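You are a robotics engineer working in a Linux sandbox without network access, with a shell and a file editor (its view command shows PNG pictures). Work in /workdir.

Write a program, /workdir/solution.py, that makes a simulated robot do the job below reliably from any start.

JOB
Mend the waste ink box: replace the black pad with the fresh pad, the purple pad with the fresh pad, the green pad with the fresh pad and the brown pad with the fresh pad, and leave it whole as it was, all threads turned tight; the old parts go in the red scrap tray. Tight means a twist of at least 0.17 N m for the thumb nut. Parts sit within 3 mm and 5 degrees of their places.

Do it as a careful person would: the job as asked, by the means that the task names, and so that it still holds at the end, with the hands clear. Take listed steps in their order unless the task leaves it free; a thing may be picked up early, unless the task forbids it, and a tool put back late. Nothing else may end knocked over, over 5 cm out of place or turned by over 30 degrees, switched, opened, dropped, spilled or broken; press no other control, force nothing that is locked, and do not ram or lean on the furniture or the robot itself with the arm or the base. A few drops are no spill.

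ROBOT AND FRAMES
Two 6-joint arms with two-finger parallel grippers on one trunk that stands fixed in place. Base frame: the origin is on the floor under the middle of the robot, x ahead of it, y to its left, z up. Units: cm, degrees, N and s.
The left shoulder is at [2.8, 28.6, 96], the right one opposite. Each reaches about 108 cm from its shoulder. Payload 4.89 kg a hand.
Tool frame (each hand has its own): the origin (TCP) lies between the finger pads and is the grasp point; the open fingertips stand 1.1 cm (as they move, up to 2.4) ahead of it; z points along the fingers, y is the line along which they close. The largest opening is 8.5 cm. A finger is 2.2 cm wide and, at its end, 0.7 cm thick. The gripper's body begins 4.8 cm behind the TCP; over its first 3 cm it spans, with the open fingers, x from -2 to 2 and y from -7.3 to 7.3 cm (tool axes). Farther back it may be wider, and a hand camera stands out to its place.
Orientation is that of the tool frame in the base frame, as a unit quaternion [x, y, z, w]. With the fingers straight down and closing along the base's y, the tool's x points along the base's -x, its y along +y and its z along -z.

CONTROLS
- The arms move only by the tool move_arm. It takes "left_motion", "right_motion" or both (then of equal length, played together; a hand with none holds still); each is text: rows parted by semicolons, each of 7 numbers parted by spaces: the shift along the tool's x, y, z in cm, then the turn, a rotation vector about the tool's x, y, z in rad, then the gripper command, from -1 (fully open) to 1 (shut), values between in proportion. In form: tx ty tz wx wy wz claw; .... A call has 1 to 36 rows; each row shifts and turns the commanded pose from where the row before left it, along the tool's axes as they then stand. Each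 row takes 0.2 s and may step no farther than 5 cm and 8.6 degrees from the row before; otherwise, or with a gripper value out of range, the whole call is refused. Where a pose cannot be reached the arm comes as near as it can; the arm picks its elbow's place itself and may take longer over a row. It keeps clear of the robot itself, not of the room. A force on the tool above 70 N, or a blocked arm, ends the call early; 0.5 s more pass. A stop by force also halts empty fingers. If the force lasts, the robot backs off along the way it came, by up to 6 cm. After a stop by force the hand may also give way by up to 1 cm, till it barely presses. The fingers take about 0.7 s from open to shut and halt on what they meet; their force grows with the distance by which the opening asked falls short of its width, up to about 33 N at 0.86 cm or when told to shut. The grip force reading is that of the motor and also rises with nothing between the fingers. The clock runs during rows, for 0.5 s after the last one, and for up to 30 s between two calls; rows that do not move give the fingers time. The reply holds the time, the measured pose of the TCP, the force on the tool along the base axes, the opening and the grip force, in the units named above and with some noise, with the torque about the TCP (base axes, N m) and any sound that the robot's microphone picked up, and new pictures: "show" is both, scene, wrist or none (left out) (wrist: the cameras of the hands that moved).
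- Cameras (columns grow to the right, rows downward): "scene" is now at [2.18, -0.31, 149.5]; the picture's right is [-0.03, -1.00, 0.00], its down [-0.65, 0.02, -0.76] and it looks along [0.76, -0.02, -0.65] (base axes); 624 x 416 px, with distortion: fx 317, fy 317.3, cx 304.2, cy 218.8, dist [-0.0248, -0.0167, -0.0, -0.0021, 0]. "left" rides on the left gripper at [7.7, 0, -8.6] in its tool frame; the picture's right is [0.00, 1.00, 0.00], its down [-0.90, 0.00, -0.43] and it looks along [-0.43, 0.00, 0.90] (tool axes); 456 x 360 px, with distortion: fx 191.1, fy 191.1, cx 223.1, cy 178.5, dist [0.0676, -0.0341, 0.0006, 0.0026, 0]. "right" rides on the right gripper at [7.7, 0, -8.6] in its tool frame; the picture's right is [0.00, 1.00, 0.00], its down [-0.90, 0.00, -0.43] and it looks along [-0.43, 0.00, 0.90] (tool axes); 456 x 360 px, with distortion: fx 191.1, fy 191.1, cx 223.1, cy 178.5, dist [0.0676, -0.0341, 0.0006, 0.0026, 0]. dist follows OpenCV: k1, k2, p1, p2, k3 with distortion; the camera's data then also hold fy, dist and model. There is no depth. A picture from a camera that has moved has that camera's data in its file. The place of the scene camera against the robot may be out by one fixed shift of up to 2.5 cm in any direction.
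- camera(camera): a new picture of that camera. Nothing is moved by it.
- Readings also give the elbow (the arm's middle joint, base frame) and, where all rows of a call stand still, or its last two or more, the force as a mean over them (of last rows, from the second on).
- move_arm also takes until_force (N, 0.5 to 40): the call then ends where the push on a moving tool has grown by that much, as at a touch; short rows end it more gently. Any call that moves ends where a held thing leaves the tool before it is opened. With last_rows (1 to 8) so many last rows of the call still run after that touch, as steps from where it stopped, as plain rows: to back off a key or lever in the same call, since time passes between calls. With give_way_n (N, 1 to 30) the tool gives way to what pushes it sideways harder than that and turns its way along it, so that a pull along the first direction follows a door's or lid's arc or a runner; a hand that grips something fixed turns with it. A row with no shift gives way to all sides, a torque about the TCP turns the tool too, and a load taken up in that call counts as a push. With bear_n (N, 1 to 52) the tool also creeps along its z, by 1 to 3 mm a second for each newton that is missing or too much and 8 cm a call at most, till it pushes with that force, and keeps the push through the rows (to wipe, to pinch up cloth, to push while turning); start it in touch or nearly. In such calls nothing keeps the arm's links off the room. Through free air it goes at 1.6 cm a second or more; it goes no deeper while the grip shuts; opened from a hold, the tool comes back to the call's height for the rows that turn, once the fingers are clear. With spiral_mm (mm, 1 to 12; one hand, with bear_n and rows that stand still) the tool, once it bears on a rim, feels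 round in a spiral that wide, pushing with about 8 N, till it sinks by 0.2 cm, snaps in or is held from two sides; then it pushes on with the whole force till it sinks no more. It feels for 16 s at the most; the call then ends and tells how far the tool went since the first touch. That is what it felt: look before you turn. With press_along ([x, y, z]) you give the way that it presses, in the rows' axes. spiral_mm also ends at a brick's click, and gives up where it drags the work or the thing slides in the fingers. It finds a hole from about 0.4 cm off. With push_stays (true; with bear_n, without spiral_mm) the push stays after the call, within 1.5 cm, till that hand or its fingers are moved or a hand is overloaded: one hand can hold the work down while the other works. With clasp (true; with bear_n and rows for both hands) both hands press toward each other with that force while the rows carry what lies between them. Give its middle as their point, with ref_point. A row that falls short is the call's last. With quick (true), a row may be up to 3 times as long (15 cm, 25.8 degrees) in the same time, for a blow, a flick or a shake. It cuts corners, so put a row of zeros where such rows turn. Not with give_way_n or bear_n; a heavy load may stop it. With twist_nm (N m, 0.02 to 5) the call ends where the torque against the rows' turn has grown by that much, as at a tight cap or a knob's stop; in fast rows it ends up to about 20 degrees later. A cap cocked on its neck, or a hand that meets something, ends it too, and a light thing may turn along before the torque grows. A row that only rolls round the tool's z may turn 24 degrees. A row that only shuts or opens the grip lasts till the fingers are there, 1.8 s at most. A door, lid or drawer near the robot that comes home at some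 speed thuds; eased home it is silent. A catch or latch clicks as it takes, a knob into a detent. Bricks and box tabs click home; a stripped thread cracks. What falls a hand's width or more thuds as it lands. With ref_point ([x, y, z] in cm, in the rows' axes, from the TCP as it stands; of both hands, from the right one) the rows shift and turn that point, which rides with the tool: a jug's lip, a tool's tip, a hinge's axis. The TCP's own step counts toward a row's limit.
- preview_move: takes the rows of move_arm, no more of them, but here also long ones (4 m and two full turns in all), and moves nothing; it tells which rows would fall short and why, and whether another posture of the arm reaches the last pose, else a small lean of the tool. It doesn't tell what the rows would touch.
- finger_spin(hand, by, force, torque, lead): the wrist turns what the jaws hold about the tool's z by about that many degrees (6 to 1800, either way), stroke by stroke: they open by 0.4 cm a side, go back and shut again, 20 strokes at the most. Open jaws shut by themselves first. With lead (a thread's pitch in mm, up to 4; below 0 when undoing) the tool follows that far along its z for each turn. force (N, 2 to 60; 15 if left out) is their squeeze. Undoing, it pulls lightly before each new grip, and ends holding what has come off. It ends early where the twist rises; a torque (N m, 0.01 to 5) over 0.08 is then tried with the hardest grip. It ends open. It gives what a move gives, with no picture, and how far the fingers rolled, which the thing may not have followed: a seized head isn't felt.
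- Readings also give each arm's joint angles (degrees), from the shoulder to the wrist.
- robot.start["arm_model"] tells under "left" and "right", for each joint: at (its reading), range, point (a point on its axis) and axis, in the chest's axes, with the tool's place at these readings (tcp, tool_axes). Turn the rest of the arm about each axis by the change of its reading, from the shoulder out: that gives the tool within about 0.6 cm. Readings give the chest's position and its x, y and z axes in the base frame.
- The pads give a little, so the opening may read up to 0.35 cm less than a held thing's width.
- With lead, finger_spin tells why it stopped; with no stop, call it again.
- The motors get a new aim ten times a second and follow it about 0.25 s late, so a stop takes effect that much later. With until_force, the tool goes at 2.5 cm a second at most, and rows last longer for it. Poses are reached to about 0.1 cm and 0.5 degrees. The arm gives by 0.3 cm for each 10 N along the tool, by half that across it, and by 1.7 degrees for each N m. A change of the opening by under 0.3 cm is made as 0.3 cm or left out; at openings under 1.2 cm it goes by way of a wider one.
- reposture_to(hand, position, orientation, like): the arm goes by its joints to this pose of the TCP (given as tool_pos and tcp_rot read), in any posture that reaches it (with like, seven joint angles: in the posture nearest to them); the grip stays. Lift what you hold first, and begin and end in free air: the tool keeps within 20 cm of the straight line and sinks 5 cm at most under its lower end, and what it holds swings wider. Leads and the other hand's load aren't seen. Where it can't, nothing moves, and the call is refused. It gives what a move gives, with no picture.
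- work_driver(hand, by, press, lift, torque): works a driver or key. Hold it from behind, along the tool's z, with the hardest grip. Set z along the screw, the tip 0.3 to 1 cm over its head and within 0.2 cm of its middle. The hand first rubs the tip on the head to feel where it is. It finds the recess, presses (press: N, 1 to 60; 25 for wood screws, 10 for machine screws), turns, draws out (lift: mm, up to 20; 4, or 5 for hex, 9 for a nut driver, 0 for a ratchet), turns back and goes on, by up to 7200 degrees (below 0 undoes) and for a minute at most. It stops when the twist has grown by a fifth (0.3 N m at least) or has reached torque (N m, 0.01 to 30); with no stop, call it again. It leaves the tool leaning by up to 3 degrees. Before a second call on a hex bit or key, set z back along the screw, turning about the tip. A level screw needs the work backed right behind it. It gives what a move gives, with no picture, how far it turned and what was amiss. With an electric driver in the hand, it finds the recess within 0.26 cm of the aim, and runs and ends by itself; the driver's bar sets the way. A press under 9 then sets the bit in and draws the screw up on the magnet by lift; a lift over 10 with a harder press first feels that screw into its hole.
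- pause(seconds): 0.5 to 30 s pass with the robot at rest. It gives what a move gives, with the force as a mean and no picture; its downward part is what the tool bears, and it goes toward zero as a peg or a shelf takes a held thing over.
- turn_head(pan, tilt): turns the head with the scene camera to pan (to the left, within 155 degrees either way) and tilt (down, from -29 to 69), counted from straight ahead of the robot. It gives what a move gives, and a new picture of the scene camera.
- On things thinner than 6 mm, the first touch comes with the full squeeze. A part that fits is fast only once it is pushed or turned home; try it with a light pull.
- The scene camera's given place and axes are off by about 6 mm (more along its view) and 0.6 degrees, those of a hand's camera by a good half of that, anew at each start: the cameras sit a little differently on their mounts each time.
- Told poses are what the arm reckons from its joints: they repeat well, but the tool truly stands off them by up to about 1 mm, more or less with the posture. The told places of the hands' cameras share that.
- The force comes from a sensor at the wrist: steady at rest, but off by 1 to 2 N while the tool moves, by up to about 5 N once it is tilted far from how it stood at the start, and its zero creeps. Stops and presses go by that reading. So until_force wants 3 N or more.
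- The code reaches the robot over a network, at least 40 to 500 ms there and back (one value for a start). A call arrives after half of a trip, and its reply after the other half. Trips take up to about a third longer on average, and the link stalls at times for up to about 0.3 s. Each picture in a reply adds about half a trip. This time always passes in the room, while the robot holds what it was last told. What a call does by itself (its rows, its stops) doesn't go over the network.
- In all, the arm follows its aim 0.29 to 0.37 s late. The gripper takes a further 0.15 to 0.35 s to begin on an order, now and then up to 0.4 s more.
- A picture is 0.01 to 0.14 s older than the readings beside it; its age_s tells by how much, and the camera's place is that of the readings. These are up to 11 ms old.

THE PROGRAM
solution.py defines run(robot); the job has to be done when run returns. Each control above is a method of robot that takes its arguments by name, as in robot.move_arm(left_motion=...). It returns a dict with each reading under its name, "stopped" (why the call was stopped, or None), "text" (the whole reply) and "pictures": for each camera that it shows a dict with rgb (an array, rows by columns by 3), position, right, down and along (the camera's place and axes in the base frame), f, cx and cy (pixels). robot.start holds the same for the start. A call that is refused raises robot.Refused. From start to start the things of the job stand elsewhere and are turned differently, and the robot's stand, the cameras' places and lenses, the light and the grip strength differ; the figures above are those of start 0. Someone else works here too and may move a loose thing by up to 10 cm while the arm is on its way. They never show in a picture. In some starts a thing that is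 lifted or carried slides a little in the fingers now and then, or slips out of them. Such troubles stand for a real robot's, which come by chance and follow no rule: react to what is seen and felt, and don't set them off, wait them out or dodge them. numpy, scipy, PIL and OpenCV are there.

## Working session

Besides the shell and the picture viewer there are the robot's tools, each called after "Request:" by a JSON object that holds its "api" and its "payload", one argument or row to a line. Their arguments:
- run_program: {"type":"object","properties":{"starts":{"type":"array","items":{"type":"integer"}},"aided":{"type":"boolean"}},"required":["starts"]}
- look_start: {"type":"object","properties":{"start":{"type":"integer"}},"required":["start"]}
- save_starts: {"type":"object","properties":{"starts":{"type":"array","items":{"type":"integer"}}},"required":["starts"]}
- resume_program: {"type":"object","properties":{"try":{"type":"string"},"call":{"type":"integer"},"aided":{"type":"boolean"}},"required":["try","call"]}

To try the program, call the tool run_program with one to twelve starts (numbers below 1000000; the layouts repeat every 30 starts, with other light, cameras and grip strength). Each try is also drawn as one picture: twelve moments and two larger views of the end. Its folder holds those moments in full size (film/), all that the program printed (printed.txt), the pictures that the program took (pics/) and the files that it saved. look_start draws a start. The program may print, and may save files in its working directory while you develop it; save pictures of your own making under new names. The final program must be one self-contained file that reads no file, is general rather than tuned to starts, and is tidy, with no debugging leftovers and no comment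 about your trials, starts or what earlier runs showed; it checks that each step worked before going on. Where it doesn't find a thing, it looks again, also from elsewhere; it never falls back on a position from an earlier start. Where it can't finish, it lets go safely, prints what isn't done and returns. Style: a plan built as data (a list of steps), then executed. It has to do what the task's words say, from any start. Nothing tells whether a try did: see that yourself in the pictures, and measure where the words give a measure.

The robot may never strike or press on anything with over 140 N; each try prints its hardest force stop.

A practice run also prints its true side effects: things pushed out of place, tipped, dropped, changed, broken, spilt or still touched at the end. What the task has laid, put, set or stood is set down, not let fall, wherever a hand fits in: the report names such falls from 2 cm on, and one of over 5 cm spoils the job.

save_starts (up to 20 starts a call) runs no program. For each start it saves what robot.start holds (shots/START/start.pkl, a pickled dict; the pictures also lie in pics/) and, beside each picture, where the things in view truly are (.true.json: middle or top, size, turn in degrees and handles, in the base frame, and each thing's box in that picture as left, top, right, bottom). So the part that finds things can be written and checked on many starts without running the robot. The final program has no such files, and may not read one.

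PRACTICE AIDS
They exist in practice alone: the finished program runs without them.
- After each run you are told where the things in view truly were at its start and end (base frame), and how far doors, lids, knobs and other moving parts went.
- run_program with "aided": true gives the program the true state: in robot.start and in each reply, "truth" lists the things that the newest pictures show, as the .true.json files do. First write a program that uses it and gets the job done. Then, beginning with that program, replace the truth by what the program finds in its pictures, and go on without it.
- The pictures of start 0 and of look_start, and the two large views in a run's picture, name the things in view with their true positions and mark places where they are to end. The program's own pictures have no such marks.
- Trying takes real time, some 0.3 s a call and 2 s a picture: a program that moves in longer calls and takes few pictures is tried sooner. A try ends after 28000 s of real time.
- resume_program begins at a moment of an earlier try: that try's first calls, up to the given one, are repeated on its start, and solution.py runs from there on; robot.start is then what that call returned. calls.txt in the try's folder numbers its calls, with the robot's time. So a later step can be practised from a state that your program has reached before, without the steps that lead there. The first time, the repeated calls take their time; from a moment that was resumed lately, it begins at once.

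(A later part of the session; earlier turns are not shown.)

```bash
cd /workdir; cat src/e_calib.py src/f_arm.py src/g_bench.py
```

```text
def calibrate(views, mount, height_known):
    """Finds together the box's frame and how the camera truly sits on the hand, from views of the shut box.

    Both go into the mount. Returns the share of the edges that were met."""
    doubt = np.array([2, 2, 1e-3 if height_known else 1, 0.05, 0.1, 0.1, 0.5, 0.5, 0.7, 0.007, 0.007, 0.007])
    corners, guess = skin(-COVER.size / 2, COVER.size / 2, 99), mount.frame

    def adopt(numbers):
        mount.frame, mount.fix = guess @ nudge([*numbers[:3], 0, 0, numbers[3]]), nudge(numbers[6:])
        return shift(*numbers[4:6]) @ COVER_SEAT

    # First each view by itself, as the camera may be off by more than edges can be followed.
    seen = []
    for view in views:
        frames = shift(*grid(*[np.arange(-1.8, 1.81, 0.3)] * 3))
        scores = (view.outline_match(COVER.coarse, "blue", frames @ COVER_SEAT)
                  + view.outline_match(NUT.coarse, "yellow", frames @ NUT_SEAT))
        _, pose = max((judge(view, COVER, "blue", frame @ COVER_SEAT, (0.5, 0.5, 0.5, 0.5, 0.5, 3))
                       for frame in best_apart(frames, scores, 4, 0.5)), key=lambda sighting: sighting[0])
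        seen.append(carry(inverse(view.pose) @ pose, corners))

    def gaps(numbers):
        cover = adopt(numbers)
        misses = [(carry(inverse(view.pose) @ cover, corners) - points) / 0.3 for view, points in zip(views, seen)]
        return np.concatenate([np.ravel(misses), numbers / doubt])

    def scene(numbers):
        cover = adopt(numbers)
        return ([(view, COVER.fine, cover, [Block(NUT_SEAT, NUT.size + 0.2)]) for view in views]
                + [(view, NUT.fine, NUT_SEAT, []) for view in views])

    first = least_squares(gaps, np.zeros(len(doubt)), x_scale=doubt, loss="soft_l1").x
    numbers, met = fit_edges(scene, doubt, (3.0, 2.0, 1.5, 1.5), first)
    adopt(numbers)
    return met


# ------------------------------------------------------------------ the arms

class Trouble(Exception):
    """Something didn't work out; the step may be tried again."""


class Arm(Mount):
    """One arm with its hand and camera. Poses are in the box's frame."""

    def __init__(self, robot, side, readings):
        super().__init__()
        self.robot, self.side, self.readings = robot, side, readings
        self.opening = WIDEST
        self.load = self.hold = None     # the thing in the hand, and its pose in the tool's frame
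        self.parked = False
        model = readings["arm_model"][side]
        point, axis = np.array(model["point"]), np.array(model["axis"])
        bones = point[[3, 4]] - point[[1, 3]]
        self.shoulder = point[0] + readings["chest position"]
        self.span = np.linalg.norm(np.cross(bones, axis[1]), axis=1).sum()
        self.sidestep = (point[5] - point[0]) @ axis[1]
        self.wrist_length = abs((point[6] - point[5]) @ axis[5])
        self.hand_length = abs((model["tcp"] - point[5]) @ axis[6])

    def reading(self, name):
        return self.readings[f"{self.side}_{name}"]

    @property
    def tool(self):
        told = shift(*self.reading("tool_pos"))
        told[:3, :3] = Rotation.from_quat(self.reading("tcp_rot")).as_matrix()
        return inverse(self.frame) @ told

    def posture(self, tools):
        """For tool poses: the stretch to spare, the last joint's angle, and the centres of the two wrist joints."""
        shoulder = carry(inverse(self.frame), self.shoulder[None])[0]
        outer = place_of(tools) - self.hand_length * tools[..., :3, 2]
        way = outer - shoulder
        pan = np.arctan2(way[..., 1], way[..., 0]) - np.arcsin(np.clip(self.sidestep / np.hypot(way[..., 0], way[..., 1]), -1, 1))
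        across = np.stack([-np.sin(pan), np.cos(pan), np.zeros_like(pan)], -1)
        link = np.cross(tools[..., :3, 2], across)
        link /= np.linalg.norm(link, axis=-1, keepdims=True) + 1e-9
        inner = outer - self.wrist_length * link
        spare = self.span - np.linalg.norm(inner - self.sidestep * across - shoulder, axis=-1)
        roll = np.degrees(np.arctan2((link * tools[..., :3, 1]).sum(-1), -(link * tools[..., :3, 0]).sum(-1)))
        return spare, roll, np.stack([outer, inner])

    def strain(self, tools, least=0.6):
        """About 0 where the poses are easy to reach, more where they are hard, infinite where they can't be had."""
        spare, roll, wrists = self.posture(tools)
        clear = np.min([block.distance(wrists) for block in BACKDROP], (0, 1)) > 6.5
        can = clear & (spare > least) & (np.abs(roll) < 152) & (np.abs(yaw_of(tools)) < 172)
        return np.where(can, ramp(spare, 3.0, 0.5) + 0.5 * (roll / 150) ** 2, np.inf)

    def skin(self):
        points = hand_skin(round(max(self.opening, self.reading("width")), 1))
        return np.vstack([points, carry(self.hold, self.load.kind.skin)]) if self.load else points

    def send(self, steps, **how):
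        """Plays rows of shifts and turns. Returns the reply."""
        claw = 1 - 2 * self.opening / WIDEST
        rows = ";".join(" ".join(f"{value:.5f}" for value in (*step, claw)) for step in steps)
        reply = self.robot.move_arm(**{f"{self.side}_motion": rows}, **how)
        self.readings.update(reply)
        if self.load and not self.grips():
            thing = self.load
            self.let_go()
            thing.lose()
            raise Trouble(f"the {thing.name} slipped out of the fingers")
        return reply

    def play(self, poses, **how):
        """Leads the tool through the poses. Returns why it was stopped, if it was."""
        for first in range(0, len(poses), 36):
            chain = np.concatenate([[self.tool], poses[first:first + 36]])
            steps = inverse(chain[:-1]) @ chain[1:]
            stopped = self.send(np.hstack([place_of(steps), Rotation.from_matrix(steps[:, :3, :3]).as_rotvec()]), **how)["stopped"]
            if stopped:
                return stopped
        return None

    def glide(self, end, stride=1.2, **how):
        return self.play(line(self.tool, end, stride), **how)

    def swing(self, degrees, stride=23.9, **how):
        """Turns the hand about its own axis, to the left as seen from above. Returns why it was stopped, if it was."""
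        count = max(1, int(np.ceil(abs(degrees) / stride)))
        return self.send([(0, 0, 0, 0, 0, -np.radians(degrees) / count)] * count, **how)["stopped"]

    def grip(self, opening):
        self.opening = min(opening, WIDEST)
        self.send(np.zeros((1, 6)))

    def grips(self):
        """Whether something holds the fingers apart: a hard thing by its width, a soft one by its push."""
        return self.reading("width") > self.opening + 0.25 or (self.opening > 0.5 and self.reading("grasp_force") > 2.0)

    def take(self, thing, hold):
        self.load, self.hold = thing, hold
        thing.held, thing.stuck, thing.sought = True, False, False

    def let_go(self):
        """Notes that the load is no longer held, and where it was last."""
        self.load.pose, self.load.held = self.tool @ self.hold, False
        self.load = self.hold = None

    def look(self):
        picture = self.send(np.zeros((1, 6)), show="wrist")["pictures"][self.side]
        view = View(picture, self, self.tool, self.reading("width"))
        view.balance(board_points(1.5))
        return view


# ------------------------------------------------------- planning the moves

TRAVEL_HEIGHT = 7.5                      # of the empty fingers over the board: above all that stands on it
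CARRY_HEIGHT = 4.7                       # of a load's underside: just above the pads
FINGER_ROOM = 1.4                        # how much wider than a thing the fingers open
TILTS = [0, -7, 7, -14, 14, -21, 21, -28, 28, -35, 35, -45, 45, -55]
# How far the fingers' ends stand beside and past the middle of the nut's wheel, and a price; shallow grips let the hand lean far.
NUT_GRIPS = np.array([(0, 0.63, 0), (0, 0.33, 0.4), (-0.2, 0.17, 1.0), (0.2, 0.17, 1.0), (-0.69, 0.06, 1.6), (0.69, 0.06, 1.6)])

Goal = namedtuple("Goal", "places prices steepest tight", defaults=(56.0, False))
Move = namedtuple("Move", "price arm thing hold width place goal")


def grasps(thing):
    """Ways to grip a thing from above: its poses in the tool's frame, its widths between the fingers, and prices."""
    kind, up = thing.kind, int(np.abs(thing.pose[2, :3]).argmax())
    order = [(up + 1) % 3, (up + 2) % 3, up]
    level = np.eye(4)[:, order + [3]] @ (UPRIGHT if thing.pose[2, up] > 0 else OVERTURNED)
    size = kind.size[order]
    yaw, tilt, style = grid(np.arange(0, 360, 30 if kind is NUT and up == 2 else 90), TILTS, range(len(NUT_GRIPS if kind is NUT else kind.bites)))
    width = np.where(yaw % 180 == 0, size[1], size[0])
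    yaw, tilt, style, width = (values[width < WIDEST - FINGER_ROOM] for values in (yaw, tilt, style, width))
    if kind is NUT:
        aside, ahead, price = NUT_GRIPS[style].T
        aims = shift(z=WHEEL_MIDDLE * (width > kind.size[2])) @ level @ tool_pose((0, 0, 0), yaw, tilt) @ shift(x=aside)
    else:
        bite, lean = np.array(kind.bites)[style], np.radians(tilt)
        ahead, price = (bite / 2 - FINGER_HALF * np.abs(np.sin(lean))) / np.cos(lean), 0.5 * (max(kind.bites) - bite)
        aims = level @ tool_pose(np.outer((size[2] - bite) / 2, UP), yaw, tilt)
    tools = aims @ shift(z=ahead - fingertip(kind.gripped(width)))
    slope = np.degrees(np.arcsin(np.abs((thing.pose @ tools)[:, 2, 1])))
    fit = above_board(thing.pose @ tools, width)
    return inverse(tools[fit]), width[fit], (price + (tilt / 25) ** 2 + (slope / 8) ** 2)[fit]


def above_board(tools, widths):
    """Whether the fingertips stay off the board."""
    dip = np.abs(tools[:, 2, 0]) * FINGER_HALF + np.abs(tools[:, 2, 1]) * (widths + FINGER_ROOM) / 2
    return tools[:, 2, 3] + tools[:, 2, 2] * fingertip(widths) - dip > BOARD.margin


def route(arm, goal, blocks):
    """Tool poses that lead to the goal, or to just above it if it lies low: up, then across as low as is safe."""
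    points, start = arm.skin(), arm.tool
    stride, height = (3.0, CARRY_HEIGHT) if arm.load else (4.4, TRAVEL_HEIGHT)

    def lifted(poses, level):
        return raised(poses, np.maximum(level - carry(poses, points)[..., 2].min(-1), 0))

    def along(corners, level, step):
        return [lifted(line(a, b, step, 7.5), level) for a, b in zip(corners, corners[1:])]

    def swept(poses):
        """The points of the hand and its load, and of the load where it would hang after sliding in the fingers."""
        sunk = [carry(poses @ arm.hold, arm.load.kind.skin) - UP * 0.55 * max(arm.load.kind.bites)] if arm.load else []
        return np.concatenate([carry(poses, points), *sunk], 1)

    for level, front in itertools.product(height + np.arange(0.0, 8.0, 0.55), (None, -6.5, -11.0)):
        corners = [lifted(start, level), lifted(goal, level)]
        if front is not None:
            corners[1:1] = [shift(x=min(0.0, front - pose[0, 3])) @ pose for pose in corners]
        trial = np.concatenate([corners[:1], *along(corners, level, 1.2)])
        if np.isfinite(arm.strain(trial[1:], least=0.0)).all() and room(swept(trial), blocks, 1.5).min() > 0.3:
            legs = [line(start, corners[0], 1.5), *along(corners, level, stride)]
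            legs = [leg for leg, before in zip(legs, [start, *corners]) if gap(before, leg[-1]) > 0.3 or len(leg) > 1] or legs[-1:]
            return np.concatenate([np.concatenate([leg, leg[-1:]]) for leg in legs])[:-1]
    raise Trouble("there is no free way for the hand")


class Bench:
    """What is known of the things, and how the arms can move them."""

    def __init__(self, arms):
        self.arms = arms
        self.nut = Thing("thumb nut", NUT, "yellow", NUT_SEAT, lost=False)
        self.cover = Thing("cover", COVER, "blue", COVER_SEAT, lost=False)
        self.tray = Thing("scrap tray", TRAY, "red")
        self.fresh = [Thing("fresh pad", PAD, "white") for _ in BAYS]
        self.old, self.bays = {}, {}     # by the old pads' colours, once the box is open
        self.snags = []                  # places where a load met something unseen

    def things(self):
        return [self.tray, self.cover, self.nut, *self.fresh, *self.old.values()]

    def lying(self):
        return [thing for thing in self.things() if not thing.lost and not thing.held]

    def blocks(self, without=None):
        return [BOARD, *BACKDROP, *FITTINGS, *[block for thing in self.lying() if thing is not without for block in thing.blocks()]]

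    def screens(self, without=None):
        """All that can hide a thing from a camera, but for the fingers."""
        return self.blocks(without) + [Block(arm.tool @ arm.hold, arm.load.kind.size + 0.6) for arm in self.arms if arm.load]

    def surface(self, spacing, without=None):
        """Points where a thing could come to rest: on the board, in the tray, or on the box and the other things."""
        points = board_points(spacing)
        solids = [thing.blocks()[0] for thing in self.lying() if thing is not without]
        for block in sorted(FITTINGS[:1] + solids, key=lambda block: block.high[2]):
            points[block.distance(points * (1, 1, 0) + UP * (block.low[2] + block.high[2]) / 2) < 0, 2] = block.high[2]
        return points

    def in_tray(self, thing):
        offset = place_of(inverse(self.tray.pose) @ thing.pose)
        return not thing.lost and not thing.held and (np.abs(offset) < TRAY.size / 2 + (-1.2, -1.2, 1.0)).all()

    def on_board(self, thing):
        return thing in self.lying() and thing.underside() < 1.0 and not thing.in_box() and not self.in_tray(thing)

    # Goals: the places where a thing may be put, each with a price.

    def free_places(self, thing, floor, yaws, rests):
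        """Poses in which the thing rests on one of the floor's points with room around it, and that room."""
        level, places, rooms = floor[0, 2], [], []
        doubtful = [block for other in self.things() if other.lost and other.pose is not None for block in other.blocks()]
        blocks = [block for block in self.blocks(thing) + doubtful + self.snags if block.high[2] > level + 0.25]
        for rest in rests:
            half = np.abs(rest[:3, :3]) @ thing.kind.size / 2
            frames = (shift(*floor.T)[:, None] @ turn(2, yaws)).reshape(-1, 4, 4)
            space = room(carry(frames, skin((*-half[:2], 0.3), (*half[:2], 0.3), 1.4)), blocks)
            places.append(frames[space > 0.35] @ shift(z=half[2]) @ rest)
            rooms.append(space[space > 0.35])
        return np.concatenate(places), np.concatenate(rooms)

    def aside(self, thing):
        """Somewhere on the board, out of the way of the other things."""
        places, space = self.free_places(thing, board_points(1.2), np.arange(-90, 91, 15 if thing.kind is COVER else 30), [thing.lie()])
        hub, wanted = (shift(0, -11, 0), 1.0) if thing.kind is NUT else (shift(-11, -5, 0), 1.8)
        return cheapest(places, 0.12 * gap(places, hub) + 1.5 * ramp(space, wanted, 0.3) + angle_between(places, thing.lie()) / 240)

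    def scrap(self, thing):
        """In the tray, close to its walls or to other pads so that there is room for all."""
        if self.tray.lost:
            raise Trouble("the scrap tray is no longer where it was")
        spots = np.stack(grid(np.arange(-7.0, 7.1, 0.7), np.arange(-4.9, 5.0, 0.7), [TRAY_FLOOR - TRAY.size[2] / 2]), -1)
        floor = carry(self.tray.pose, spots)
        heading = np.degrees(np.arctan2(self.tray.pose[1, 0], self.tray.pose[0, 0]))
        places, space = self.free_places(thing, floor, heading + np.arange(0, 360, 90), [thing.lie()])
        return cheapest(places, 0.5 * np.abs(space - 0.8) + 0.05 * gap(places, shift(-6, 0, 0)))

    def stopover(self, thing, rests, toward):
        """On the board in front of the box, to be gripped anew."""
        places, space = self.free_places(thing, board_points(2.0), np.arange(0, 360, 30), rests)
        hub = shift(-10, toward[1, 3] / 2, 0)
        return cheapest(places, 0.08 * gap(places, hub) + 1.5 * ramp(space, 2.5, 0.3) + 0.7 * np.abs(places[:, 1, 0]))

    @staticmethod
    def seat(pose, steepest=23.0):
        return lambda thing: Goal(pose @ thing.kind.twins, np.zeros(len(thing.kind.twins)), steepest, tight=True)

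    def stud(self, nut):
        """On the start of the thread; but a nut that isn't upright goes on the board, a quarter turn nearer to upright."""
        if nut.pose[2, 2] > 0.95:
            return self.seat(raised(NUT_SEAT, THREAD_START), steepest=2.0)(nut)
        return self.stopover(nut, [UPRIGHT] if nut.pose[2, 2] > -0.5 else SIDEWAYS, nut.pose)

    # Moves: which hand takes a thing how, and puts it where.

    def crowding(self, thing, tools, widths):
        """A price for how near the hand comes to other things; infinite where it would touch."""
        prices, blocks = np.zeros(len(tools)), self.blocks(thing)
        loose = [block for block in blocks if block.margin > 0.2]
        for width in np.unique(widths):
            points = carry(tools[widths == width], hand_skin(width + FINGER_ROOM, thing.kind.gripped(width)))
            prices[widths == width] = np.where(room(points, blocks, 1.0) > 0, ramp(room(points, loose, 1.5), 0.8, 0.0), np.inf)
        return prices

    def moves(self, thing, goal):
        """The moves that take a thing to its goal in one go, the better ones first."""
        places, place_prices, steepest, _ = goal(thing)
        if thing.held:
            arms = [arm for arm in self.arms if arm.load is thing]
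            holds, prices = arms[0].hold[None], np.zeros(1)
            widths = np.array([thing.kind.size[np.abs(holds[0, 1, :3]).argmax()] if thing.kind is not NUT else NUT.size[0]])
        else:
            arms = self.arms
            holds, widths, prices = grasps(thing)
            prices = prices + self.crowding(thing, thing.pose @ inverse(holds), widths)
            prices = np.array([prices + reach_price(arm, thing.pose @ inverse(holds)) + 0.5 * arm.parked + (arm is not arms[0])
                               for arm in arms])
        prices = prices.reshape(len(arms), -1)
        steepness = np.degrees(np.arccos(np.clip(-places[:, 2, :3] @ holds[:, 2, :3].T, -1, 1)))
        who, where, how = np.nonzero(np.isfinite(prices)[:, None] & (steepness < steepest))
        ends = places[where] @ inverse(holds)[how]
        totals = prices[who, how] + place_prices[where] + (steepness[where, how] / 25) ** 2
        totals[~above_board(ends, widths[how])] = np.inf
        for index, arm in enumerate(arms):
            totals[who == index] += reach_price(arm, ends[who == index])
        order = np.argsort(totals)[:min(np.isfinite(totals).sum(), 3000)]
        for first in range(0, len(order), 150):
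            batch = order[first:first + 150]
            full = totals[batch] + self.crowding(thing, ends[batch], widths[how[batch]])
            for price, i in sorted(zip(full[np.isfinite(full)], batch[np.isfinite(full)])):
                yield Move(price, arms[who[i]], thing, holds[how[i]], widths[how[i]], places[where[i]], goal)

    def best_move(self, thing, goal):
        return next(self.moves(thing, goal), None)

    def next_move(self, things, goal):
        """The best move that takes one of the things to the goal, or else one that makes way for it."""
        direct = [move for move in (self.best_move(thing, goal) for thing in things) if move]
        if direct:
            return min(direct, key=lambda move: move.price)
        fallback = None
        for thing in things:
            for move in self.preparations(thing, goal):
                if self.after(move, thing, goal):
                    return move
                if not fallback and (move.thing is thing or gap(move.thing.pose, thing.pose) < 6) and gap(move.place, move.thing.pose) > 4:
                    fallback = move
        if not fallback:
            for thing in things:
                thing.lose()
            raise Trouble(f"no hand can move the {things[0].name}")
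        return fallback

    def preparations(self, thing, goal):
        """Moves that may help a thing to its goal: itself to where it can be gripped anew, or another out of its way."""
        for toward in goal(thing).places[:1]:
            for rests in ([UPRIGHT, OVERTURNED] if thing.kind is PAD else [UPRIGHT], [thing.lie()]):
                yield from varied(self.moves(thing, lambda it, rests=rests, toward=toward: self.stopover(it, rests, toward)), 8)
        others = [other for other in self.lying() if other not in (thing, self.tray) and not other.in_box()]
        for other in sorted(others, key=lambda it: gap(it.pose, thing.pose)):
            yield from varied(self.moves(other, self.scrap if other in self.old.values() else self.aside), 6)

    def after(self, move, thing, goal):
        """The best move of a thing to the goal once this move is made."""
        before, move.thing.pose = move.thing.pose, move.place
        onward = self.best_move(thing, goal)
        move.thing.pose = before
        return onward


def varied(moves, count):
    """The first few moves that end in different places."""
    places = []
    for move in moves:
        if not any(gap(move.place, other) < 3 and angle_between(move.place, other @ move.thing.kind.twins).min() < 20 for other in places):
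            places.append(move.place)
            yield move
            if len(places) == count:
                return


def cheapest(places, prices, count=900):
    order = np.argsort(prices)[:count]
    return Goal(places[order], prices[order])


def reach_price(arm, tools):
    """The strain of an arm at these poses and on the way down to them."""
    return np.maximum(arm.strain(tools), arm.strain(raised(tools, 6.0)))
```

```bash
cd /workdir; cat src/g_watch.py; sed -n 1,260p src/h_job.py
```

```text
# ------------------------------------------------- keeping track of the things

IN_PLACE, RESTING, LEANING = (0.3, 0.3, 0.05, 0, 0, 4), (0.5, 0.5, 0.1, 0, 0, 6), (0.5, 0.5, 0.4, 7, 7, 7)


def in_range(view, points):
    """Whether the camera is near enough to the points, and high enough over them, to tell what lies there."""
    sight = place_of(view.pose) - points
    distance = np.linalg.norm(sight, axis=-1)
    return (distance < 45.0) & (sight[..., 2] > 0.55 * distance)


def share_seen(view, kind, pose, blocks=()):
    _, _, facing, seen = view.facing_edges(kind.coarse, pose, blocks)
    return seen.sum() / facing.sum()


def share_off_board(view, kind, pose):
    """How much of a thing is seen against what lies beyond the board, which can be mistaken for it."""
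    eye, points = place_of(view.pose), carry(pose, kind.skin)
    behind = (eye + (points - eye) * eye[2] / (eye[2] - points[:, 2:]))[:, :2]
    return ((behind < BOARD_LOW) | (behind > BOARD_HIGH)).any(1).mean()


def best_sighting(bench, view, thing, within=np.inf):
    """Where a picture best shows the like of a thing, within some distance of its last place. Returns (merit, pose)."""
    kind, colour, blocks = thing.kind, thing.colour, bench.screens(thing)
    others = [other for other in bench.lying() if other is not thing]
    solids = FITTINGS[:1] + [block for other in others for block in other.blocks()]

    def near(points, distance):
        close = thing.pose is None or np.linalg.norm((points - place_of(thing.pose))[:, :2], axis=1) < distance
        return points[in_range(view, points) & close]

    def standing(floor, rests, yaws, doubt):
        seen = sightings(view, kind, colour, resting_poses(view, kind, colour, floor, rests, yaws, blocks), doubt, blocks)
        if kind is NUT:
            seen += [judge(view, kind, colour, pose @ OVERTURNED, doubt, blocks) for _, pose in seen]
        return [(merit - 0.3 * share_off_board(view, kind, pose), pose) for merit, pose in seen
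                if share_seen(view, kind, pose) > 0.7 and room(carry(pose, kind.skin * 0.6)[None], solids)[0] > -0.3]

    # Lying on top of something, or propped against it, is less likely and needs a better match.
    flat = standing(near(bench.surface(0.3, thing), within), kind.rests, np.arange(0, 180, min(9.0, 60 / kind.size.max())), RESTING)
    found = [(0.0, None)] + [(merit - 0.15 * (pose[2, 3] - kind.height(pose) / 2 > 1.0), pose) for merit, pose in flat]
    found += [judge(view, kind, colour, seat, IN_PLACE, blocks) for seat in kind.seats
              if thing.pose is not None and len(near(place_of(seat)[None], within)) and not any(other.sits(seat) for other in others)]
    if thing.lost and thing.pose is not None and max(merit for merit, _ in found) < GOOD:
        floor = near(np.unique(np.vstack([board_points(0.5), bench.surface(0.5, thing)]), axis=0), 7.0)
        found += [(merit - 0.08, pose) for merit, pose in standing(floor, kind.leans, np.arange(0, 360, 15.0), LEANING)]
    return max(found, key=lambda sighting: sighting[0])


def strayed(thing, pose):
    """Whether a pose differs from the thing's known one by more than pictures do."""
    return gap(pose, thing.pose) > 0.6 or angle_between(pose, thing.pose @ thing.kind.twins).min() > (20 if thing.kind is NUT else 8)


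def recheck(bench, view, thing, exactly):
    """Checks in a picture whether a thing is still in its place."""
    kind, blocks = thing.kind, bench.screens(thing)
    merit, pose = judge(view, kind, thing.colour, thing.pose, IN_PLACE, blocks)
    if merit < GOOD:
        nearby = best_sighting(bench, view, thing, within=3.5)
        if nearby[0] > max(FOUND, merit + 0.12):
            merit, pose = nearby
    own, red = (view.colour_match(kind.fine, colour, thing.pose, blocks) for colour in (thing.colour, "red"))
    if merit > STILL_THERE:
        if exactly or strayed(thing, pose):
            thing.find(pose, merit)
    elif kind is not PAD or (red > 0.5 if bench.in_tray(thing) else own < 0.5):
        thing.lose()


def watch_tray(bench, view):
    """Checks the tray's place in a picture, and seeks it if it is lost; what lay in it has gone along."""
    tray, blocks = bench.tray, bench.screens(bench.tray)
    if not tray.lost and in_range(view, place_of(tray.pose)):
        match, seen = tray_match(view, tray.pose, blocks)
        if (match[seen > 0.4] < 0.12).any():
            tray.lose()
    pose = tray_sighting(view, blocks) if tray.lost else None
    if pose is not None:
        before, contents = tray.pose, [pad for pad in bench.old.values() if bench.in_tray(pad)]
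        tray.find(pose)
        if contents and strayed(tray, before):
            for pad in contents:
                pad.pose = tray.pose @ inverse(before) @ pad.pose


def review(bench, view, target=None):
    """Checks the target and the loose things that a picture should show, and seeks lost ones. Tells whether any is in a new place."""
    before = {thing: thing.pose for thing in bench.things() if thing.pose is not None}
    watch_tray(bench, view)
    for thing in bench.lying():
        shown = in_range(view, place_of(thing.pose)) and share_seen(view, thing.kind, thing.pose, bench.screens(thing)) > 0.7
        if thing is not bench.tray and not thing.stuck and (thing is target or (shown and not thing.in_box())):
            recheck(bench, view, thing, exactly=thing is target)
    missing = [thing for thing in bench.things() if (thing.lost or thing.sought) and thing is not bench.tray]
    for thing in sorted(missing, key=lambda it: it.merit):
        merit, pose = best_sighting(bench, view, thing)
        if merit > max(FOUND, thing.merit):
            alike = [other for other in missing if other.lost and other.colour == thing.colour] if thing.lost else [thing]
            min(alike, key=lambda it: np.inf if it.pose is None else gap(it.pose, pose)).find(pose, merit)
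    return any(strayed(thing, pose) for thing, pose in before.items())


def regauge(bench, view, arm):
    """Checks in a picture how the load sits in the fingers. Tells whether it has slid."""
    thing, tool, blocks = arm.load, arm.tool, bench.blocks()
    kind, doubt = thing.kind, (0.25, 0.05, 0.25, 0, 3, 0)
    if kind is PAD:
        kind = Kind(np.where(np.abs(arm.hold[1, :3]) > 0.7, arm.reading("width"), PAD.size), cuboid, 0.35)
    drop, sideways, swing = grid(np.arange(0.0, 1.7, 0.2), np.arange(-0.9, 1.0, 0.3), np.arange(-30.0, 31.0, 5.0))
    poses = raised(tool @ shift(x=sideways) @ turn(1, swing) @ arm.hold, -drop)
    before, _ = judge(view, kind, thing.colour, tool @ arm.hold, doubt, blocks, tool)
    merit, pose = sightings(view, kind, thing.colour, poses, doubt, blocks, frame=tool)[0]
    slid = merit > max(GOOD, before + 0.25) and (gap(pose, tool @ arm.hold) > 0.8 or angle_between(pose, tool @ arm.hold) > 10)
    if slid:
        arm.hold = inverse(tool) @ pose
    return slid


# ------------------------------------------------------------------- the job

TOUCH = 3.5                              # N
NUT_GRIP = 2.0                           # height of the TCP over the nut's middle while it is turned
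STROKE = 280.0
LEAST_TWIST, AIMED_TWIST = 0.22, 0.29    # N m; both leave a margin over the 0.17 that is asked
PARKING = {"left": (50.0, 42.0, 105.0), "right": (50.0, -42.0, 105.0)}
HEAD_TURNS = [(0, 42), (-25, 42), (25, 42), (0, 30)]
LOOKOUTS = [(8, 0), (-19, 0), (22, 0), (-4, 50), (16, -50), (-16, -50)]     # along the board, and the hand's yaw


class Job:
    def __init__(self, robot):
        self.robot = robot
        readings = dict(robot.start)
        self.arms = [Arm(robot, side, readings) for side in PARKING]
        self.bench = Bench(self.arms)
        self.gauged = []
        self.located = self.threaded = self.tight = self.inspected = False

    # Getting about.

    def park(self, arm):
        if arm.parked:
            return
        pose = inverse(arm.frame) @ tool_pose(PARKING[arm.side])
        arm.play(route(arm, pose, self.bench.blocks()) if self.located else line(arm.tool, pose, 4.4))
        if gap(arm.tool, pose) > 3.0:
            raise Trouble(f"the {arm.side} arm didn't get clear")
        arm.parked = True

    def go(self, arm, goal):
        """Brings the tool to the goal, or over it if it lies low, with the other arm out of the way."""
        for other in self.arms:
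            if other is not arm:
                self.park(other)
        arm.parked = False
        path = route(arm, goal, self.bench.blocks())
        if arm.play(path) or gap(arm.tool, path[-1]) > 0.8:
            arm.send(np.zeros((4, 6)))
            raise Trouble(f"the {arm.side} hand was held up on its way")

    def lower(self, arm, end, slow=0.0, beyond=0.0):
        """Lowers the tool to a pose, the last part slowly, till it touches. Returns how far above the pose it is."""
        arm.glide(raised(end, arm.tool[2, 3] - end[2, 3]))
        brake = raised(end, min(slow, arm.tool[2, 3] - end[2, 3]))
        arm.play(np.concatenate([line(arm.tool, brake, 0.5), line(brake, raised(end, -beyond), 0.17)]), until_force=TOUCH)
        return arm.tool[2, 3] - end[2, 3]

    def rise(self, arm):
        """Straight up, till the hand and its load are above the things on the board."""
        low = carry(arm.tool, arm.skin())[:, 2].min()
        height = CARRY_HEIGHT if arm.load else TRAVEL_HEIGHT
        if low < height - 0.3:
            arm.glide(raised(arm.tool, height - low), 0.8)

    def viewpoint(self, arm, target, distance, yaw, leans):
        """A tool pose that points at the target, leaning no more than the arm needs; None if there is none."""
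        way = target - carry(inverse(arm.frame), arm.shoulder[None])[0]
        heading = np.degrees(np.arctan2(way[1], way[0]))
        poses = tool_pose(target, heading, leans) @ turn(2, heading - yaw) @ shift(z=-distance)
        fit = np.isfinite(arm.strain(poses, least=1.5)) & (room(carry(poses, hand_skin(WIDEST)), self.bench.blocks()) > 1.0)
        return poses[fit.argmax()] if fit.any() else None

    def look_at(self, target, distance, yaw=0.0, arms=None):
        """A picture of the target, by the hand that is at work if it can take it."""
        for steepest, arm in itertools.product((25.0, 41.0), arms or sorted(self.gauged, key=lambda arm: arm.parked)):
            pose = self.viewpoint(arm, np.array(target, float), distance, yaw, np.arange(8.0 * (distance > 15), steepest, 4.0))
            if pose is not None:
                self.go(arm, pose)
                arm.opening = WIDEST
                return arm.look()
        raise Trouble("no hand can look there")

    def search(self, needed=()):
        """Looks over the board till it has found the needed things, and those lost lately: first where they last were."""
        wanted = [thing for thing in self.bench.things() if thing.sought or (thing.lost and thing in needed)]
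        stations = [([thing], np.clip(thing.pose[1, 3], -24, 24), 0, 14.0) for thing in wanted if thing.pose is not None and thing.kind is not TRAY]
        for things, along, yaw, distance in stations + [(wanted, *lookout, 21.5) for lookout in LOOKOUTS]:
            if any(thing.lost or thing.sought for thing in things):
                review(self.bench, self.look_at((-2.0, along, 0.0), distance, yaw))
        for thing in wanted:
            thing.sought = False

    # Picking up and putting down.

    def bring(self, things, goal):
        """Takes one of the things to the goal; by way of the board, or making room first, if one move won't do."""
        for _ in range(8):
            self.search([self.bench.tray] + (things if all(thing.lost for thing in things) else []))
            present = [thing for thing in things if not thing.lost]
            if not present or self.bench.tray.lost:
                raise Trouble(f"the {self.bench.tray.name if present else things[0].name} is nowhere to be seen")
            move = self.bench.next_move(present, goal)
            if self.pick(move):
                self.put(move)
                if move.thing in things and move.goal == goal:
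                    return
        raise Trouble(f"the {things[0].name} can't be brought to its place")

    def pick(self, move):
        """Grips the thing and lifts it. Tells False, with nothing touched, if things are no longer where they were."""
        arm, thing = move.arm, move.thing
        self.go(arm, thing.pose @ inverse(move.hold))
        arm.opening = move.width + FINGER_ROOM
        if review(self.bench, arm.look(), thing) or thing.lost:
            return False
        if self.lower(arm, thing.pose @ inverse(move.hold)) > 0.3:
            self.back_off(arm, thing, f"the fingers met something over the {thing.name}")
        offset = place_of(inverse(arm.tool) @ thing.pose) - place_of(move.hold)
        arm.grip(move.width * thing.kind.pinch)
        if not arm.grips() or arm.reading("width") > move.width + 0.3:
            arm.grip(move.width + FINGER_ROOM)
            self.back_off(arm, thing, f"the fingers didn't shut on the {thing.name} as they should")
        arm.take(thing, shift(*offset * (1, 0, 1)) @ move.hold)
        self.rise(arm)
        return True

    def back_off(self, arm, thing, reason):
        self.rise(arm)
        thing.lose()
        raise Trouble(reason)

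    def put(self, move):
        """Carries the load to the move's place, or to another of its goal if things have changed; sets it down and looks at it."""
        arm, thing, tries = move.arm, move.thing, 0
        for _ in range(5):
            self.go(arm, move.place @ inverse(arm.hold))
            view = arm.look()
            if not any([regauge(self.bench, view, arm), review(self.bench, view)]):
                if self.set_down(move):
                    review(self.bench, arm.look(), thing)
                    return
                tries += 1
            move = self.bench.best_move(thing, move.goal)
            if move is None or tries == 2:
                break
        raise Trouble(f"the {thing.name} can't be set down in its place")

    def set_down(self, move):
        """Lowers the load, feeling for the way into a tight place, and lets go if it gets down. Tells whether it did."""
        arm, thing, tight = move.arm, move.thing, move.goal(move.thing).tight
        end = move.place @ inverse(arm.hold)
        left, before = self.lower(arm, end, slow=2.8 if tight else 1.2, beyond=0.5), np.inf
        while tight and 0.4 < left < min(before - 0.15, 3.6):
            arm.send(np.zeros((2, 6)), bear_n=6, spiral_mm=4, press_along=[round(-float(value), 4) for value in arm.tool[2, :3]])
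            left, before = arm.tool[2, 3] - end[2, 3], left
        if left < (thing.kind.slack if tight else 1.8):
            arm.let_go()
            thing.pose = move.place
            arm.grip(move.width + FINGER_ROOM)
        elif not tight:
            self.bench.snags.append(Block(move.place, thing.kind.size))
        self.rise(arm)
        return not arm.load

    def free_hands(self):
        """Sets down on the board whatever a hand still holds."""
        for arm in self.arms:
            if arm.load:
                here = arm.tool
                move = self.bench.best_move(arm.load, lambda it: self.bench.stopover(it, [it.lie()], here))
                if move is None:
                    raise Trouble(f"there is no room to set the {arm.load.name} down")
                self.put(move)

    # The thumb nut on its stud.

    def feel_nut(self, arm, doubt):
        """Touches the top of the nut with the fingertips; returns how far it lies above its seat."""
        opening = 1.2
        end = tool_pose((0, 0, STUD_TOP + fingertip(opening)))
        self.go(arm, raised(end, doubt + 0.5))
        arm.grip(opening)
        left = self.lower(arm, end, slow=doubt, beyond=min(doubt, 1.2))
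        self.rise(arm)
        if left < 0.2 - min(doubt, 1.2):
            raise Trouble("the top of the nut can't be felt")
        return left

    def grip_nut(self, arm, rise, yaw, opening):
        """Opens the fingers round the nut on its stud, swings the hand to the yaw, and grips."""
        pose = tool_pose(place_of(NUT_SEAT) + UP * (rise + NUT_GRIP), yaw)
        if gap(arm.tool, pose) > 1.0:
            self.go(arm, pose)
            arm.grip(NUT.size[0] + FINGER_ROOM)
            if self.lower(arm, pose) > 0.3:
                self.back_off(arm, self.bench.nut, "the fingers don't go down round the nut")
        else:
            arm.grip(NUT.size[0] + 1.1)
            arm.swing(yaw - yaw_of(arm.tool))
            arm.glide(pose)
        arm.grip(opening)
        if not arm.grips() or arm.reading("width") < NUT.size[0] - 0.6:
            arm.grip(NUT.size[0] + FINGER_ROOM)
            self.back_off(arm, self.bench.nut, "the nut isn't between the fingers")

    def stroke_middle(self, arm):
        """The yaw at which the wrist is in the middle of its range, over the stud."""
        return arm.posture(tool_pose((0, 0, 8)))[1]

    def nut_on_stud(self):
        nut = self.bench.nut
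        x, y, rise = place_of(nut.pose) - place_of(NUT_SEAT)
        return not nut.lost and np.hypot(x, y) < 0.4 and rise < THREAD_START + 0.35 and nut.pose[2, 2] > 0.9

    def nut_is_fast(self, arm):
        """Pulls lightly at the gripped nut."""
        return bool(arm.glide(raised(arm.tool, 0.6), 0.1, until_force=5.0))

    def tighten(self, arm):
        """Turns the seated nut on in small steps, with the hardest grip. Returns the greatest twist felt."""
        self.grip_nut(arm, 0.0, self.stroke_middle(arm) + 60.0, 0.0)
        twists = []
        while len(twists) < 40 and (not twists or twists[-1] < AIMED_TWIST):
            arm.swing(-3.0)
            twists.append(arm.reading("torque")[2])
        arm.grip(NUT.size[0] + FINGER_ROOM)
        self.rise(arm)
        return max(twists) - arm.reading("torque")[2]

    # The steps. Each has a check that tells whether it is done.

    def find_box(self):
        """Finds the box roughly with the head's camera, then better from a hand."""
        for arm in self.arms:
            self.park(arm)
        floor = np.stack(grid(np.arange(-8, 6, 0.35), np.arange(-7, 7, 0.35), [RIM_HEIGHT]), -1)
        for head in [None, *HEAD_TURNS]:
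            reply = self.robot.turn_head(pan=head[0], tilt=head[1]) if head else self.robot.camera(camera="scene")
            for frame in box_guesses(View(reply["pictures"]["scene"], Mount())):
                for arm in self.arms:
                    arm.frame = frame
                self.arms.sort(key=lambda arm: -arm.posture(tool_pose((0, 0, 10)))[0])
                view = self.look_at((-2.0, 0.0, 0.0), 21.5, arms=self.arms[:1])
                poses = resting_poses(view, COVER, "blue", floor, COVER.rests, np.arange(-30.0, 31.0, 3.0))
                for merit, pose in sightings(view, COVER, "blue", poses, (0.5, 0.5, 0.7, 0, 0, 6))[:1]:
                    if merit > FOUND:
                        for arm in self.arms:
                            arm.frame = frame @ raised(pose, COVER_SEAT[2, 3] - pose[2, 3]) @ inverse(COVER_SEAT)
                        self.located = True
                        return
                self.park(self.arms[0])

    def box_found(self):
        return self.located

    def gauge(self, rank):
        """Measures the box's frame for one hand, and that hand's camera, from several sides; the first hand also feels its height."""
        if not self.located:
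            self.find_box()
        arm = self.arms[rank]
        arm.frame, arm.fix = self.arms[0].frame, np.eye(4)
        views = [self.look_at((-2.0, 0.0, 0.0), 21.5, arms=[arm])]
        views += [self.look_at((0.0, 0.0, RIM_HEIGHT), 9.0, yaw, [arm]) for yaw in (-80.0, 0.0, 80.0)]
        met = calibrate(views, arm, height_known=rank > 0)
        if rank == 0 and met > FOUND:
            arm.frame = arm.frame @ shift(z=self.feel_nut(arm, 1.5))
```

```bash
cd /workdir; sed -n 260,420p src/h_job.py; cat src/i_plan.py; cat cand2.py; cat cand.py
```

```text
            arm.frame = arm.frame @ shift(z=self.feel_nut(arm, 1.5))
            met = calibrate(views, arm, height_known=True)
        if met < FOUND:
            self.located = rank > 0
            raise Trouble("the box doesn't look as it should")
        self.gauged.append(arm)

    def is_gauged(self, rank):
        return self.arms[rank] in self.gauged

    def find_all(self):
        self.search(self.bench.things())

    def all_found(self):
        return not any(thing.lost for thing in self.bench.things())

    def take_nut_off(self):
        arm, nut = self.arms[0], self.bench.nut
        if not self.nut_on_stud():
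            self.bring([nut], self.bench.aside)
            return
        for count in range(14):
            rise = min(count * PITCH * STROKE / 360, THREAD_START)
            self.grip_nut(arm, rise, self.stroke_middle(arm) - STROKE / 2, 1.6 if count == 0 else 1.95)
            arm.swing(STROKE)
            if not self.nut_is_fast(arm):
                break
        else:
            raise Trouble("the nut doesn't come off")
        arm.grip(NUT.size[0] * NUT.pinch)
        arm.take(nut, inverse(tool_pose(UP * NUT_GRIP)))
        arm.glide(raised(arm.tool, 1.0), 0.5)
        move = self.bench.best_move(nut, self.bench.aside)
        if move is None:
            raise Trouble("there is no room for the nut")
        self.put(move)

    def nut_off(self):
        return self.bench.on_board(self.bench.nut)

    def take_cover_off(self):
        self.bring([self.bench.cover], self.bench.aside)

    def cover_off(self):
        return self.bench.on_board(self.bench.cover)

    def tell_pads_apart(self):
        """Finds the bay of each old pad by its colour."""
        for yaw, distance in ((0.0, 10.0), (40.0, 13.0), (-40.0, 13.0)):
            view = self.look_at((0.0, 0.0, RIM_HEIGHT), distance, yaw)
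            blocks = self.bench.blocks() + [Block(bay, PAD.size) for bay in BAYS]
            match = np.array([view.colour_match(PAD.fine, colour, BAYS, blocks) for colour in OLD_COLOURS])
            order = max(itertools.permutations(range(len(BAYS))), key=lambda bays: match[range(len(bays)), bays].sum())
            if np.sort(match[range(len(order)), order])[1] > 0.3:
                for colour, bay in zip(OLD_COLOURS, order):
                    self.bench.bays[colour] = BAYS[bay]
                    self.bench.old[colour] = Thing(f"{colour} pad", PAD, colour, BAYS[bay], lost=False, stuck=True)
                return

    def pads_told_apart(self):
        return bool(self.bench.old)

    def scrap_pad(self, colour):
        self.bring([self.bench.old[colour]], self.bench.scrap)

    def pad_scrapped(self, colour):
        return self.bench.in_tray(self.bench.old[colour])

    def fit_pad(self, colour):
        spare = [pad for pad in self.bench.fresh if not any(pad.sits(bay) for bay in BAYS)]
        astray = [pad for pad in spare if not pad.lost and not self.bench.on_board(pad)]
        self.bring(astray or spare, self.bench.seat(self.bench.bays[colour]))

    def pad_fitted(self, colour):
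        return any(pad.sits(self.bench.bays[colour]) for pad in self.bench.fresh)

    def put_cover_on(self):
        self.bring([self.bench.cover], self.bench.seat(COVER_SEAT))

    def cover_on(self):
        return self.bench.cover.sits(COVER_SEAT)

    def screw_nut_on(self):
        arm, nut = self.arms[0], self.bench.nut
        for _ in range(3):
            if not self.nut_on_stud():
                self.threaded = False
                self.bring([nut], self.bench.stud)
        if self.nut_on_stud():
            rise = self.feel_nut(arm, 1.6)
            # Upside down, the nut slides past the start of the thread without being turned.
            nut.pose = raised(NUT_SEAT, rise) if self.threaded or rise > THREAD_START / 2 else NUT_SEAT @ OVERTURNED
        if not self.nut_on_stud():
            raise Trouble("the nut doesn't sit right on its stud")
        self.threaded = True
        for count in range(16):
            rise = max(nut.pose[2, 3] - NUT_SEAT[2, 3] - count * PITCH * STROKE / 360, 0.0)
            self.grip_nut(arm, rise, self.stroke_middle(arm) + STROKE / 2, 1.95)
            arm.glide(raised(arm.tool, -0.1))
            if arm.swing(-STROKE, 14.0, twist_nm=0.08):
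                break
        else:
            raise Trouble("the nut doesn't run down its thread")
        twist = self.tighten(arm)
        nut.pose = raised(NUT_SEAT, self.feel_nut(arm, 0.8))
        self.tight = twist > LEAST_TWIST and gap(nut.pose, NUT_SEAT) < 0.2

    def nut_tight(self):
        return self.tight

    def inspect_tray(self):
        """Looks at the tray once more, and puts back any old pad that is no longer in it."""
        review(self.bench, self.look_at((-2.0, self.bench.tray.pose[1, 3], 0.0), 14.0))
        self.search()
        for colour in OLD_COLOURS:
            if not self.pad_scrapped(colour):
                self.scrap_pad(colour)
        self.inspected = True

    def tray_inspected(self):
        return self.inspected and all(self.pad_scrapped(colour) for colour in OLD_COLOURS)

    def clear_hands(self):
        for arm in self.arms:
            self.park(arm)

    def hands_clear(self):
        return all(arm.parked and not arm.load for arm in self.arms)

    # Working through the plan.

    def carry_out(self, step):
        """Works at a step till its check holds, first putting right what a mishap has left. Tells whether it holds."""
        for attempt in range(ATTEMPTS + 1):
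            try:
                self.free_hands()
                self.search()
                if step.check(self, *step.about):
                    return True
                if attempt < ATTEMPTS:
                    step.action(self, *step.about)
            except (Trouble, self.robot.Refused) as trouble:
                print(f"While trying to {step.aim}: {trouble}")
        return False

    def give_up(self):
        """Leaves the hands empty and out of the way, as far as that can be done."""
        for action in (self.free_hands, self.clear_hands):
            try:
                action()
            except (Trouble, self.robot.Refused) as trouble:
                print(f"While giving up: {trouble}")


# ------------------------------------------------------------------ the plan

OLD_COLOURS = ["black", "purple", "green", "brown"]
ATTEMPTS = 6

Step = namedtuple("Step", "aim action check about", defaults=((),))

PLAN = [
    Step("find the box", Job.find_box, Job.box_found),
    Step("measure the box from the nearer hand", Job.gauge, Job.is_gauged, (0,)),
    Step("measure the box from the other hand", Job.gauge, Job.is_gauged, (1,)),
    Step("find the tray and the fresh pads", Job.find_all, Job.all_found),
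    Step("take the thumb nut off", Job.take_nut_off, Job.nut_off),
    Step("take the cover off", Job.take_cover_off, Job.cover_off),
    Step("tell the old pads apart", Job.tell_pads_apart, Job.pads_told_apart),
    *[step for colour in OLD_COLOURS for step in (
        Step(f"put the {colour} pad in the scrap tray", Job.scrap_pad, Job.pad_scrapped, (colour,)),
        Step(f"fit a fresh pad in place of the {colour} one", Job.fit_pad, Job.pad_fitted, (colour,)))],
    Step("put the cover on", Job.put_cover_on, Job.cover_on),
    Step("screw the thumb nut on tight", Job.screw_nut_on, Job.nut_tight),
    Step("see that the old pads lie in the tray", Job.inspect_tray, Job.tray_inspected),
    Step("take the hands clear", Job.clear_hands, Job.hands_clear),
]


def run(robot):
    job = Job(robot)
    for index, step in enumerate(PLAN):
        if not job.carry_out(step):
            job.give_up()
            print("Not done: " + "; ".join(step.aim for step in PLAN[index:-1]) + ".")
            return
    print("The box is mended.")
import pickle,numpy as np
from clean import *
R=pickle.load(open('tmp/cand.pkl','rb'))
KIND={'blue':COVER,'yellow':NUT}
def merit(r,kind,w0,hue=(0.05,0.5),mix=0.5):
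    W=w0+(1-w0)*r['top']; w=W[r['seen']]; no=r['no']; met=r['met']
    worst=np.linalg.eigvals(np.linalg.solve(no.T@(w[:,None]*no)+np.eye(2),no.T@((w*met)[:,None]*no))).real.min()
    m=((1-mix)*np.average(met,weights=w)+mix*worst)*(0.4+0.6*ramp(r['hue'],*hue))*(0.5+0.5*ramp(w.sum()/W[r['facing']].sum(),0.15,0.6))
    return m-0.3*r['off']-0.15*(r['pose'][2,3]-kind.height(r['pose'])/2>1.0)
def group(x): return x['c'] if x['c'] in('white','yellow','blue','black') else 'old'
def report(**k):
    print(k)
    for g in ('white','black','old','yellow','blue'):
        T,Fa,wrong=[],[],0
        for x in R:
            if group(x)!=g: continue
            kind=KIND.get(x['c'],PAD); ms=np.array([merit(r,kind,**k) for r in x['cands']]+[0])
            if x['true'] is None: Fa.append(ms.max()); continue
            ok=np.array([gap(r['pose'],x['true'])<0.6 and angle_between(r['pose'],x['true']@np.concatenate([kind.twins,HALF_TURNS[:2]])).min()<(200 if kind is NUT else 12) for r in x['cands']]+[False])
            T.append((ms*ok).max()); Fa.append((ms*~ok).max()) if not ok.any() else None; wrong+=(ms*~ok).max()>max(T[-1],0.45)
        if T: print('  %-6s n %d true p2/10/25/50 %s  false n %d top %s  wrong wins %d'%(g,len(T),np.percentile(T,[2,10,25,50]).round(2),len(Fa),np.sort(Fa)[::-1][[0,1,2,min(9,len(Fa)-1)]].round(2) if len(Fa)>2 else np.round(Fa,2),wrong))
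if __name__=='__main__':
    report(w0=1); report(w0=0.4); report(w0=0.2); report(w0=0.3,hue=(0.1,0.7))
# gathers all refined candidates, with what is needed to try other merits
import pickle,numpy as np,glob,sys,clean
from clean import *
from ev import scene
rec=[]
_j=clean.judge
def j(view,kind,colour,pose,doubt,blocks=(),frame=None):
    me,p=_j(view,kind,colour,pose,doubt,blocks,frame); sh=kind.fine
    points,along,facing,seen=view.facing_edges(sh,p,blocks)
    if seen.sum()>=8:
        px,no=view.across(points[seen],along[seen]); off,sure=view.nearest_edges(px,no,1.5); up=p[2,:3]
        rec.append(dict(pose=p,merit=me,met=sure*np.exp(-(off/1.1)**2)*view.adjoins(colour,px),no=no,top=np.maximum(sh.side_a@up,sh.side_b@up).clip(0),seen=seen,facing=facing,
            hue=view.colour_match(sh,colour,p,blocks),off=share_off_board(view,kind,p),share=share_seen(view,kind,p),lean=doubt is LEANING))
    return me,p
clean.judge=j
def run(B,v,t):
    rec.clear(); best_sighting(B,v,t)
    solids=FITTINGS[:1]+[b for o in B.lying() if o is not t for b in o.blocks()]
    return [r for r in rec if r['share']>0.7 and room(carry(r['pose'],t.kind.skin*0.6)[None],solids)[0]>-0.3]
def one(f):
    out=[]; D=pickle.load(open(f,'rb')); rng=np.random.default_rng(len(f))
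    for e in D[:2]+D[2::4]:
        if e['loaded']: continue
        v,B,things,load,extra=scene(e)
        odd=[t for t in things if 3<t.tilt<177]
        for t in odd:
            if t.kind is PAD and abs(t.tilt-90)<5: t.kind=Kind((5,5,t.pose[2,3]*2),cuboid,1)
        ok=[t for t in things if t not in odd and t.kind is not TRAY and not t.in_box() and in_range(v,place_of(t.pose)) and share_seen(v,t.kind,t.pose)>0.8 and share_seen(v,t.kind,t.pose,B.screens(t))>0.4]
        for t in rng.permutation(ok)[:2]:
            P=t.pose; t.pose,t.lost=None,True
            out.append(dict(run=e['run'],n=e['n'],c=t.colour,true=P,tray=P[1,3]<-14,cands=run(B,v,t))); t.pose,t.lost=P,False
        c=rng.choice(['white','black'])
        if not odd: out.append(dict(run=e['run'],n=e['n'],c=c,true=None,cands=run(B,v,Thing(c,PAD,c))))
    return out
if __name__=='__main__':
    from multiprocessing import Pool
    R=sum(Pool(2).map(one,sorted(glob.glob('tmp/ds_015*')+glob.glob('tmp/ds_014*')),1),[]); pickle.dump(R,open('tmp/cand.pkl','wb')); print(len(R))
```

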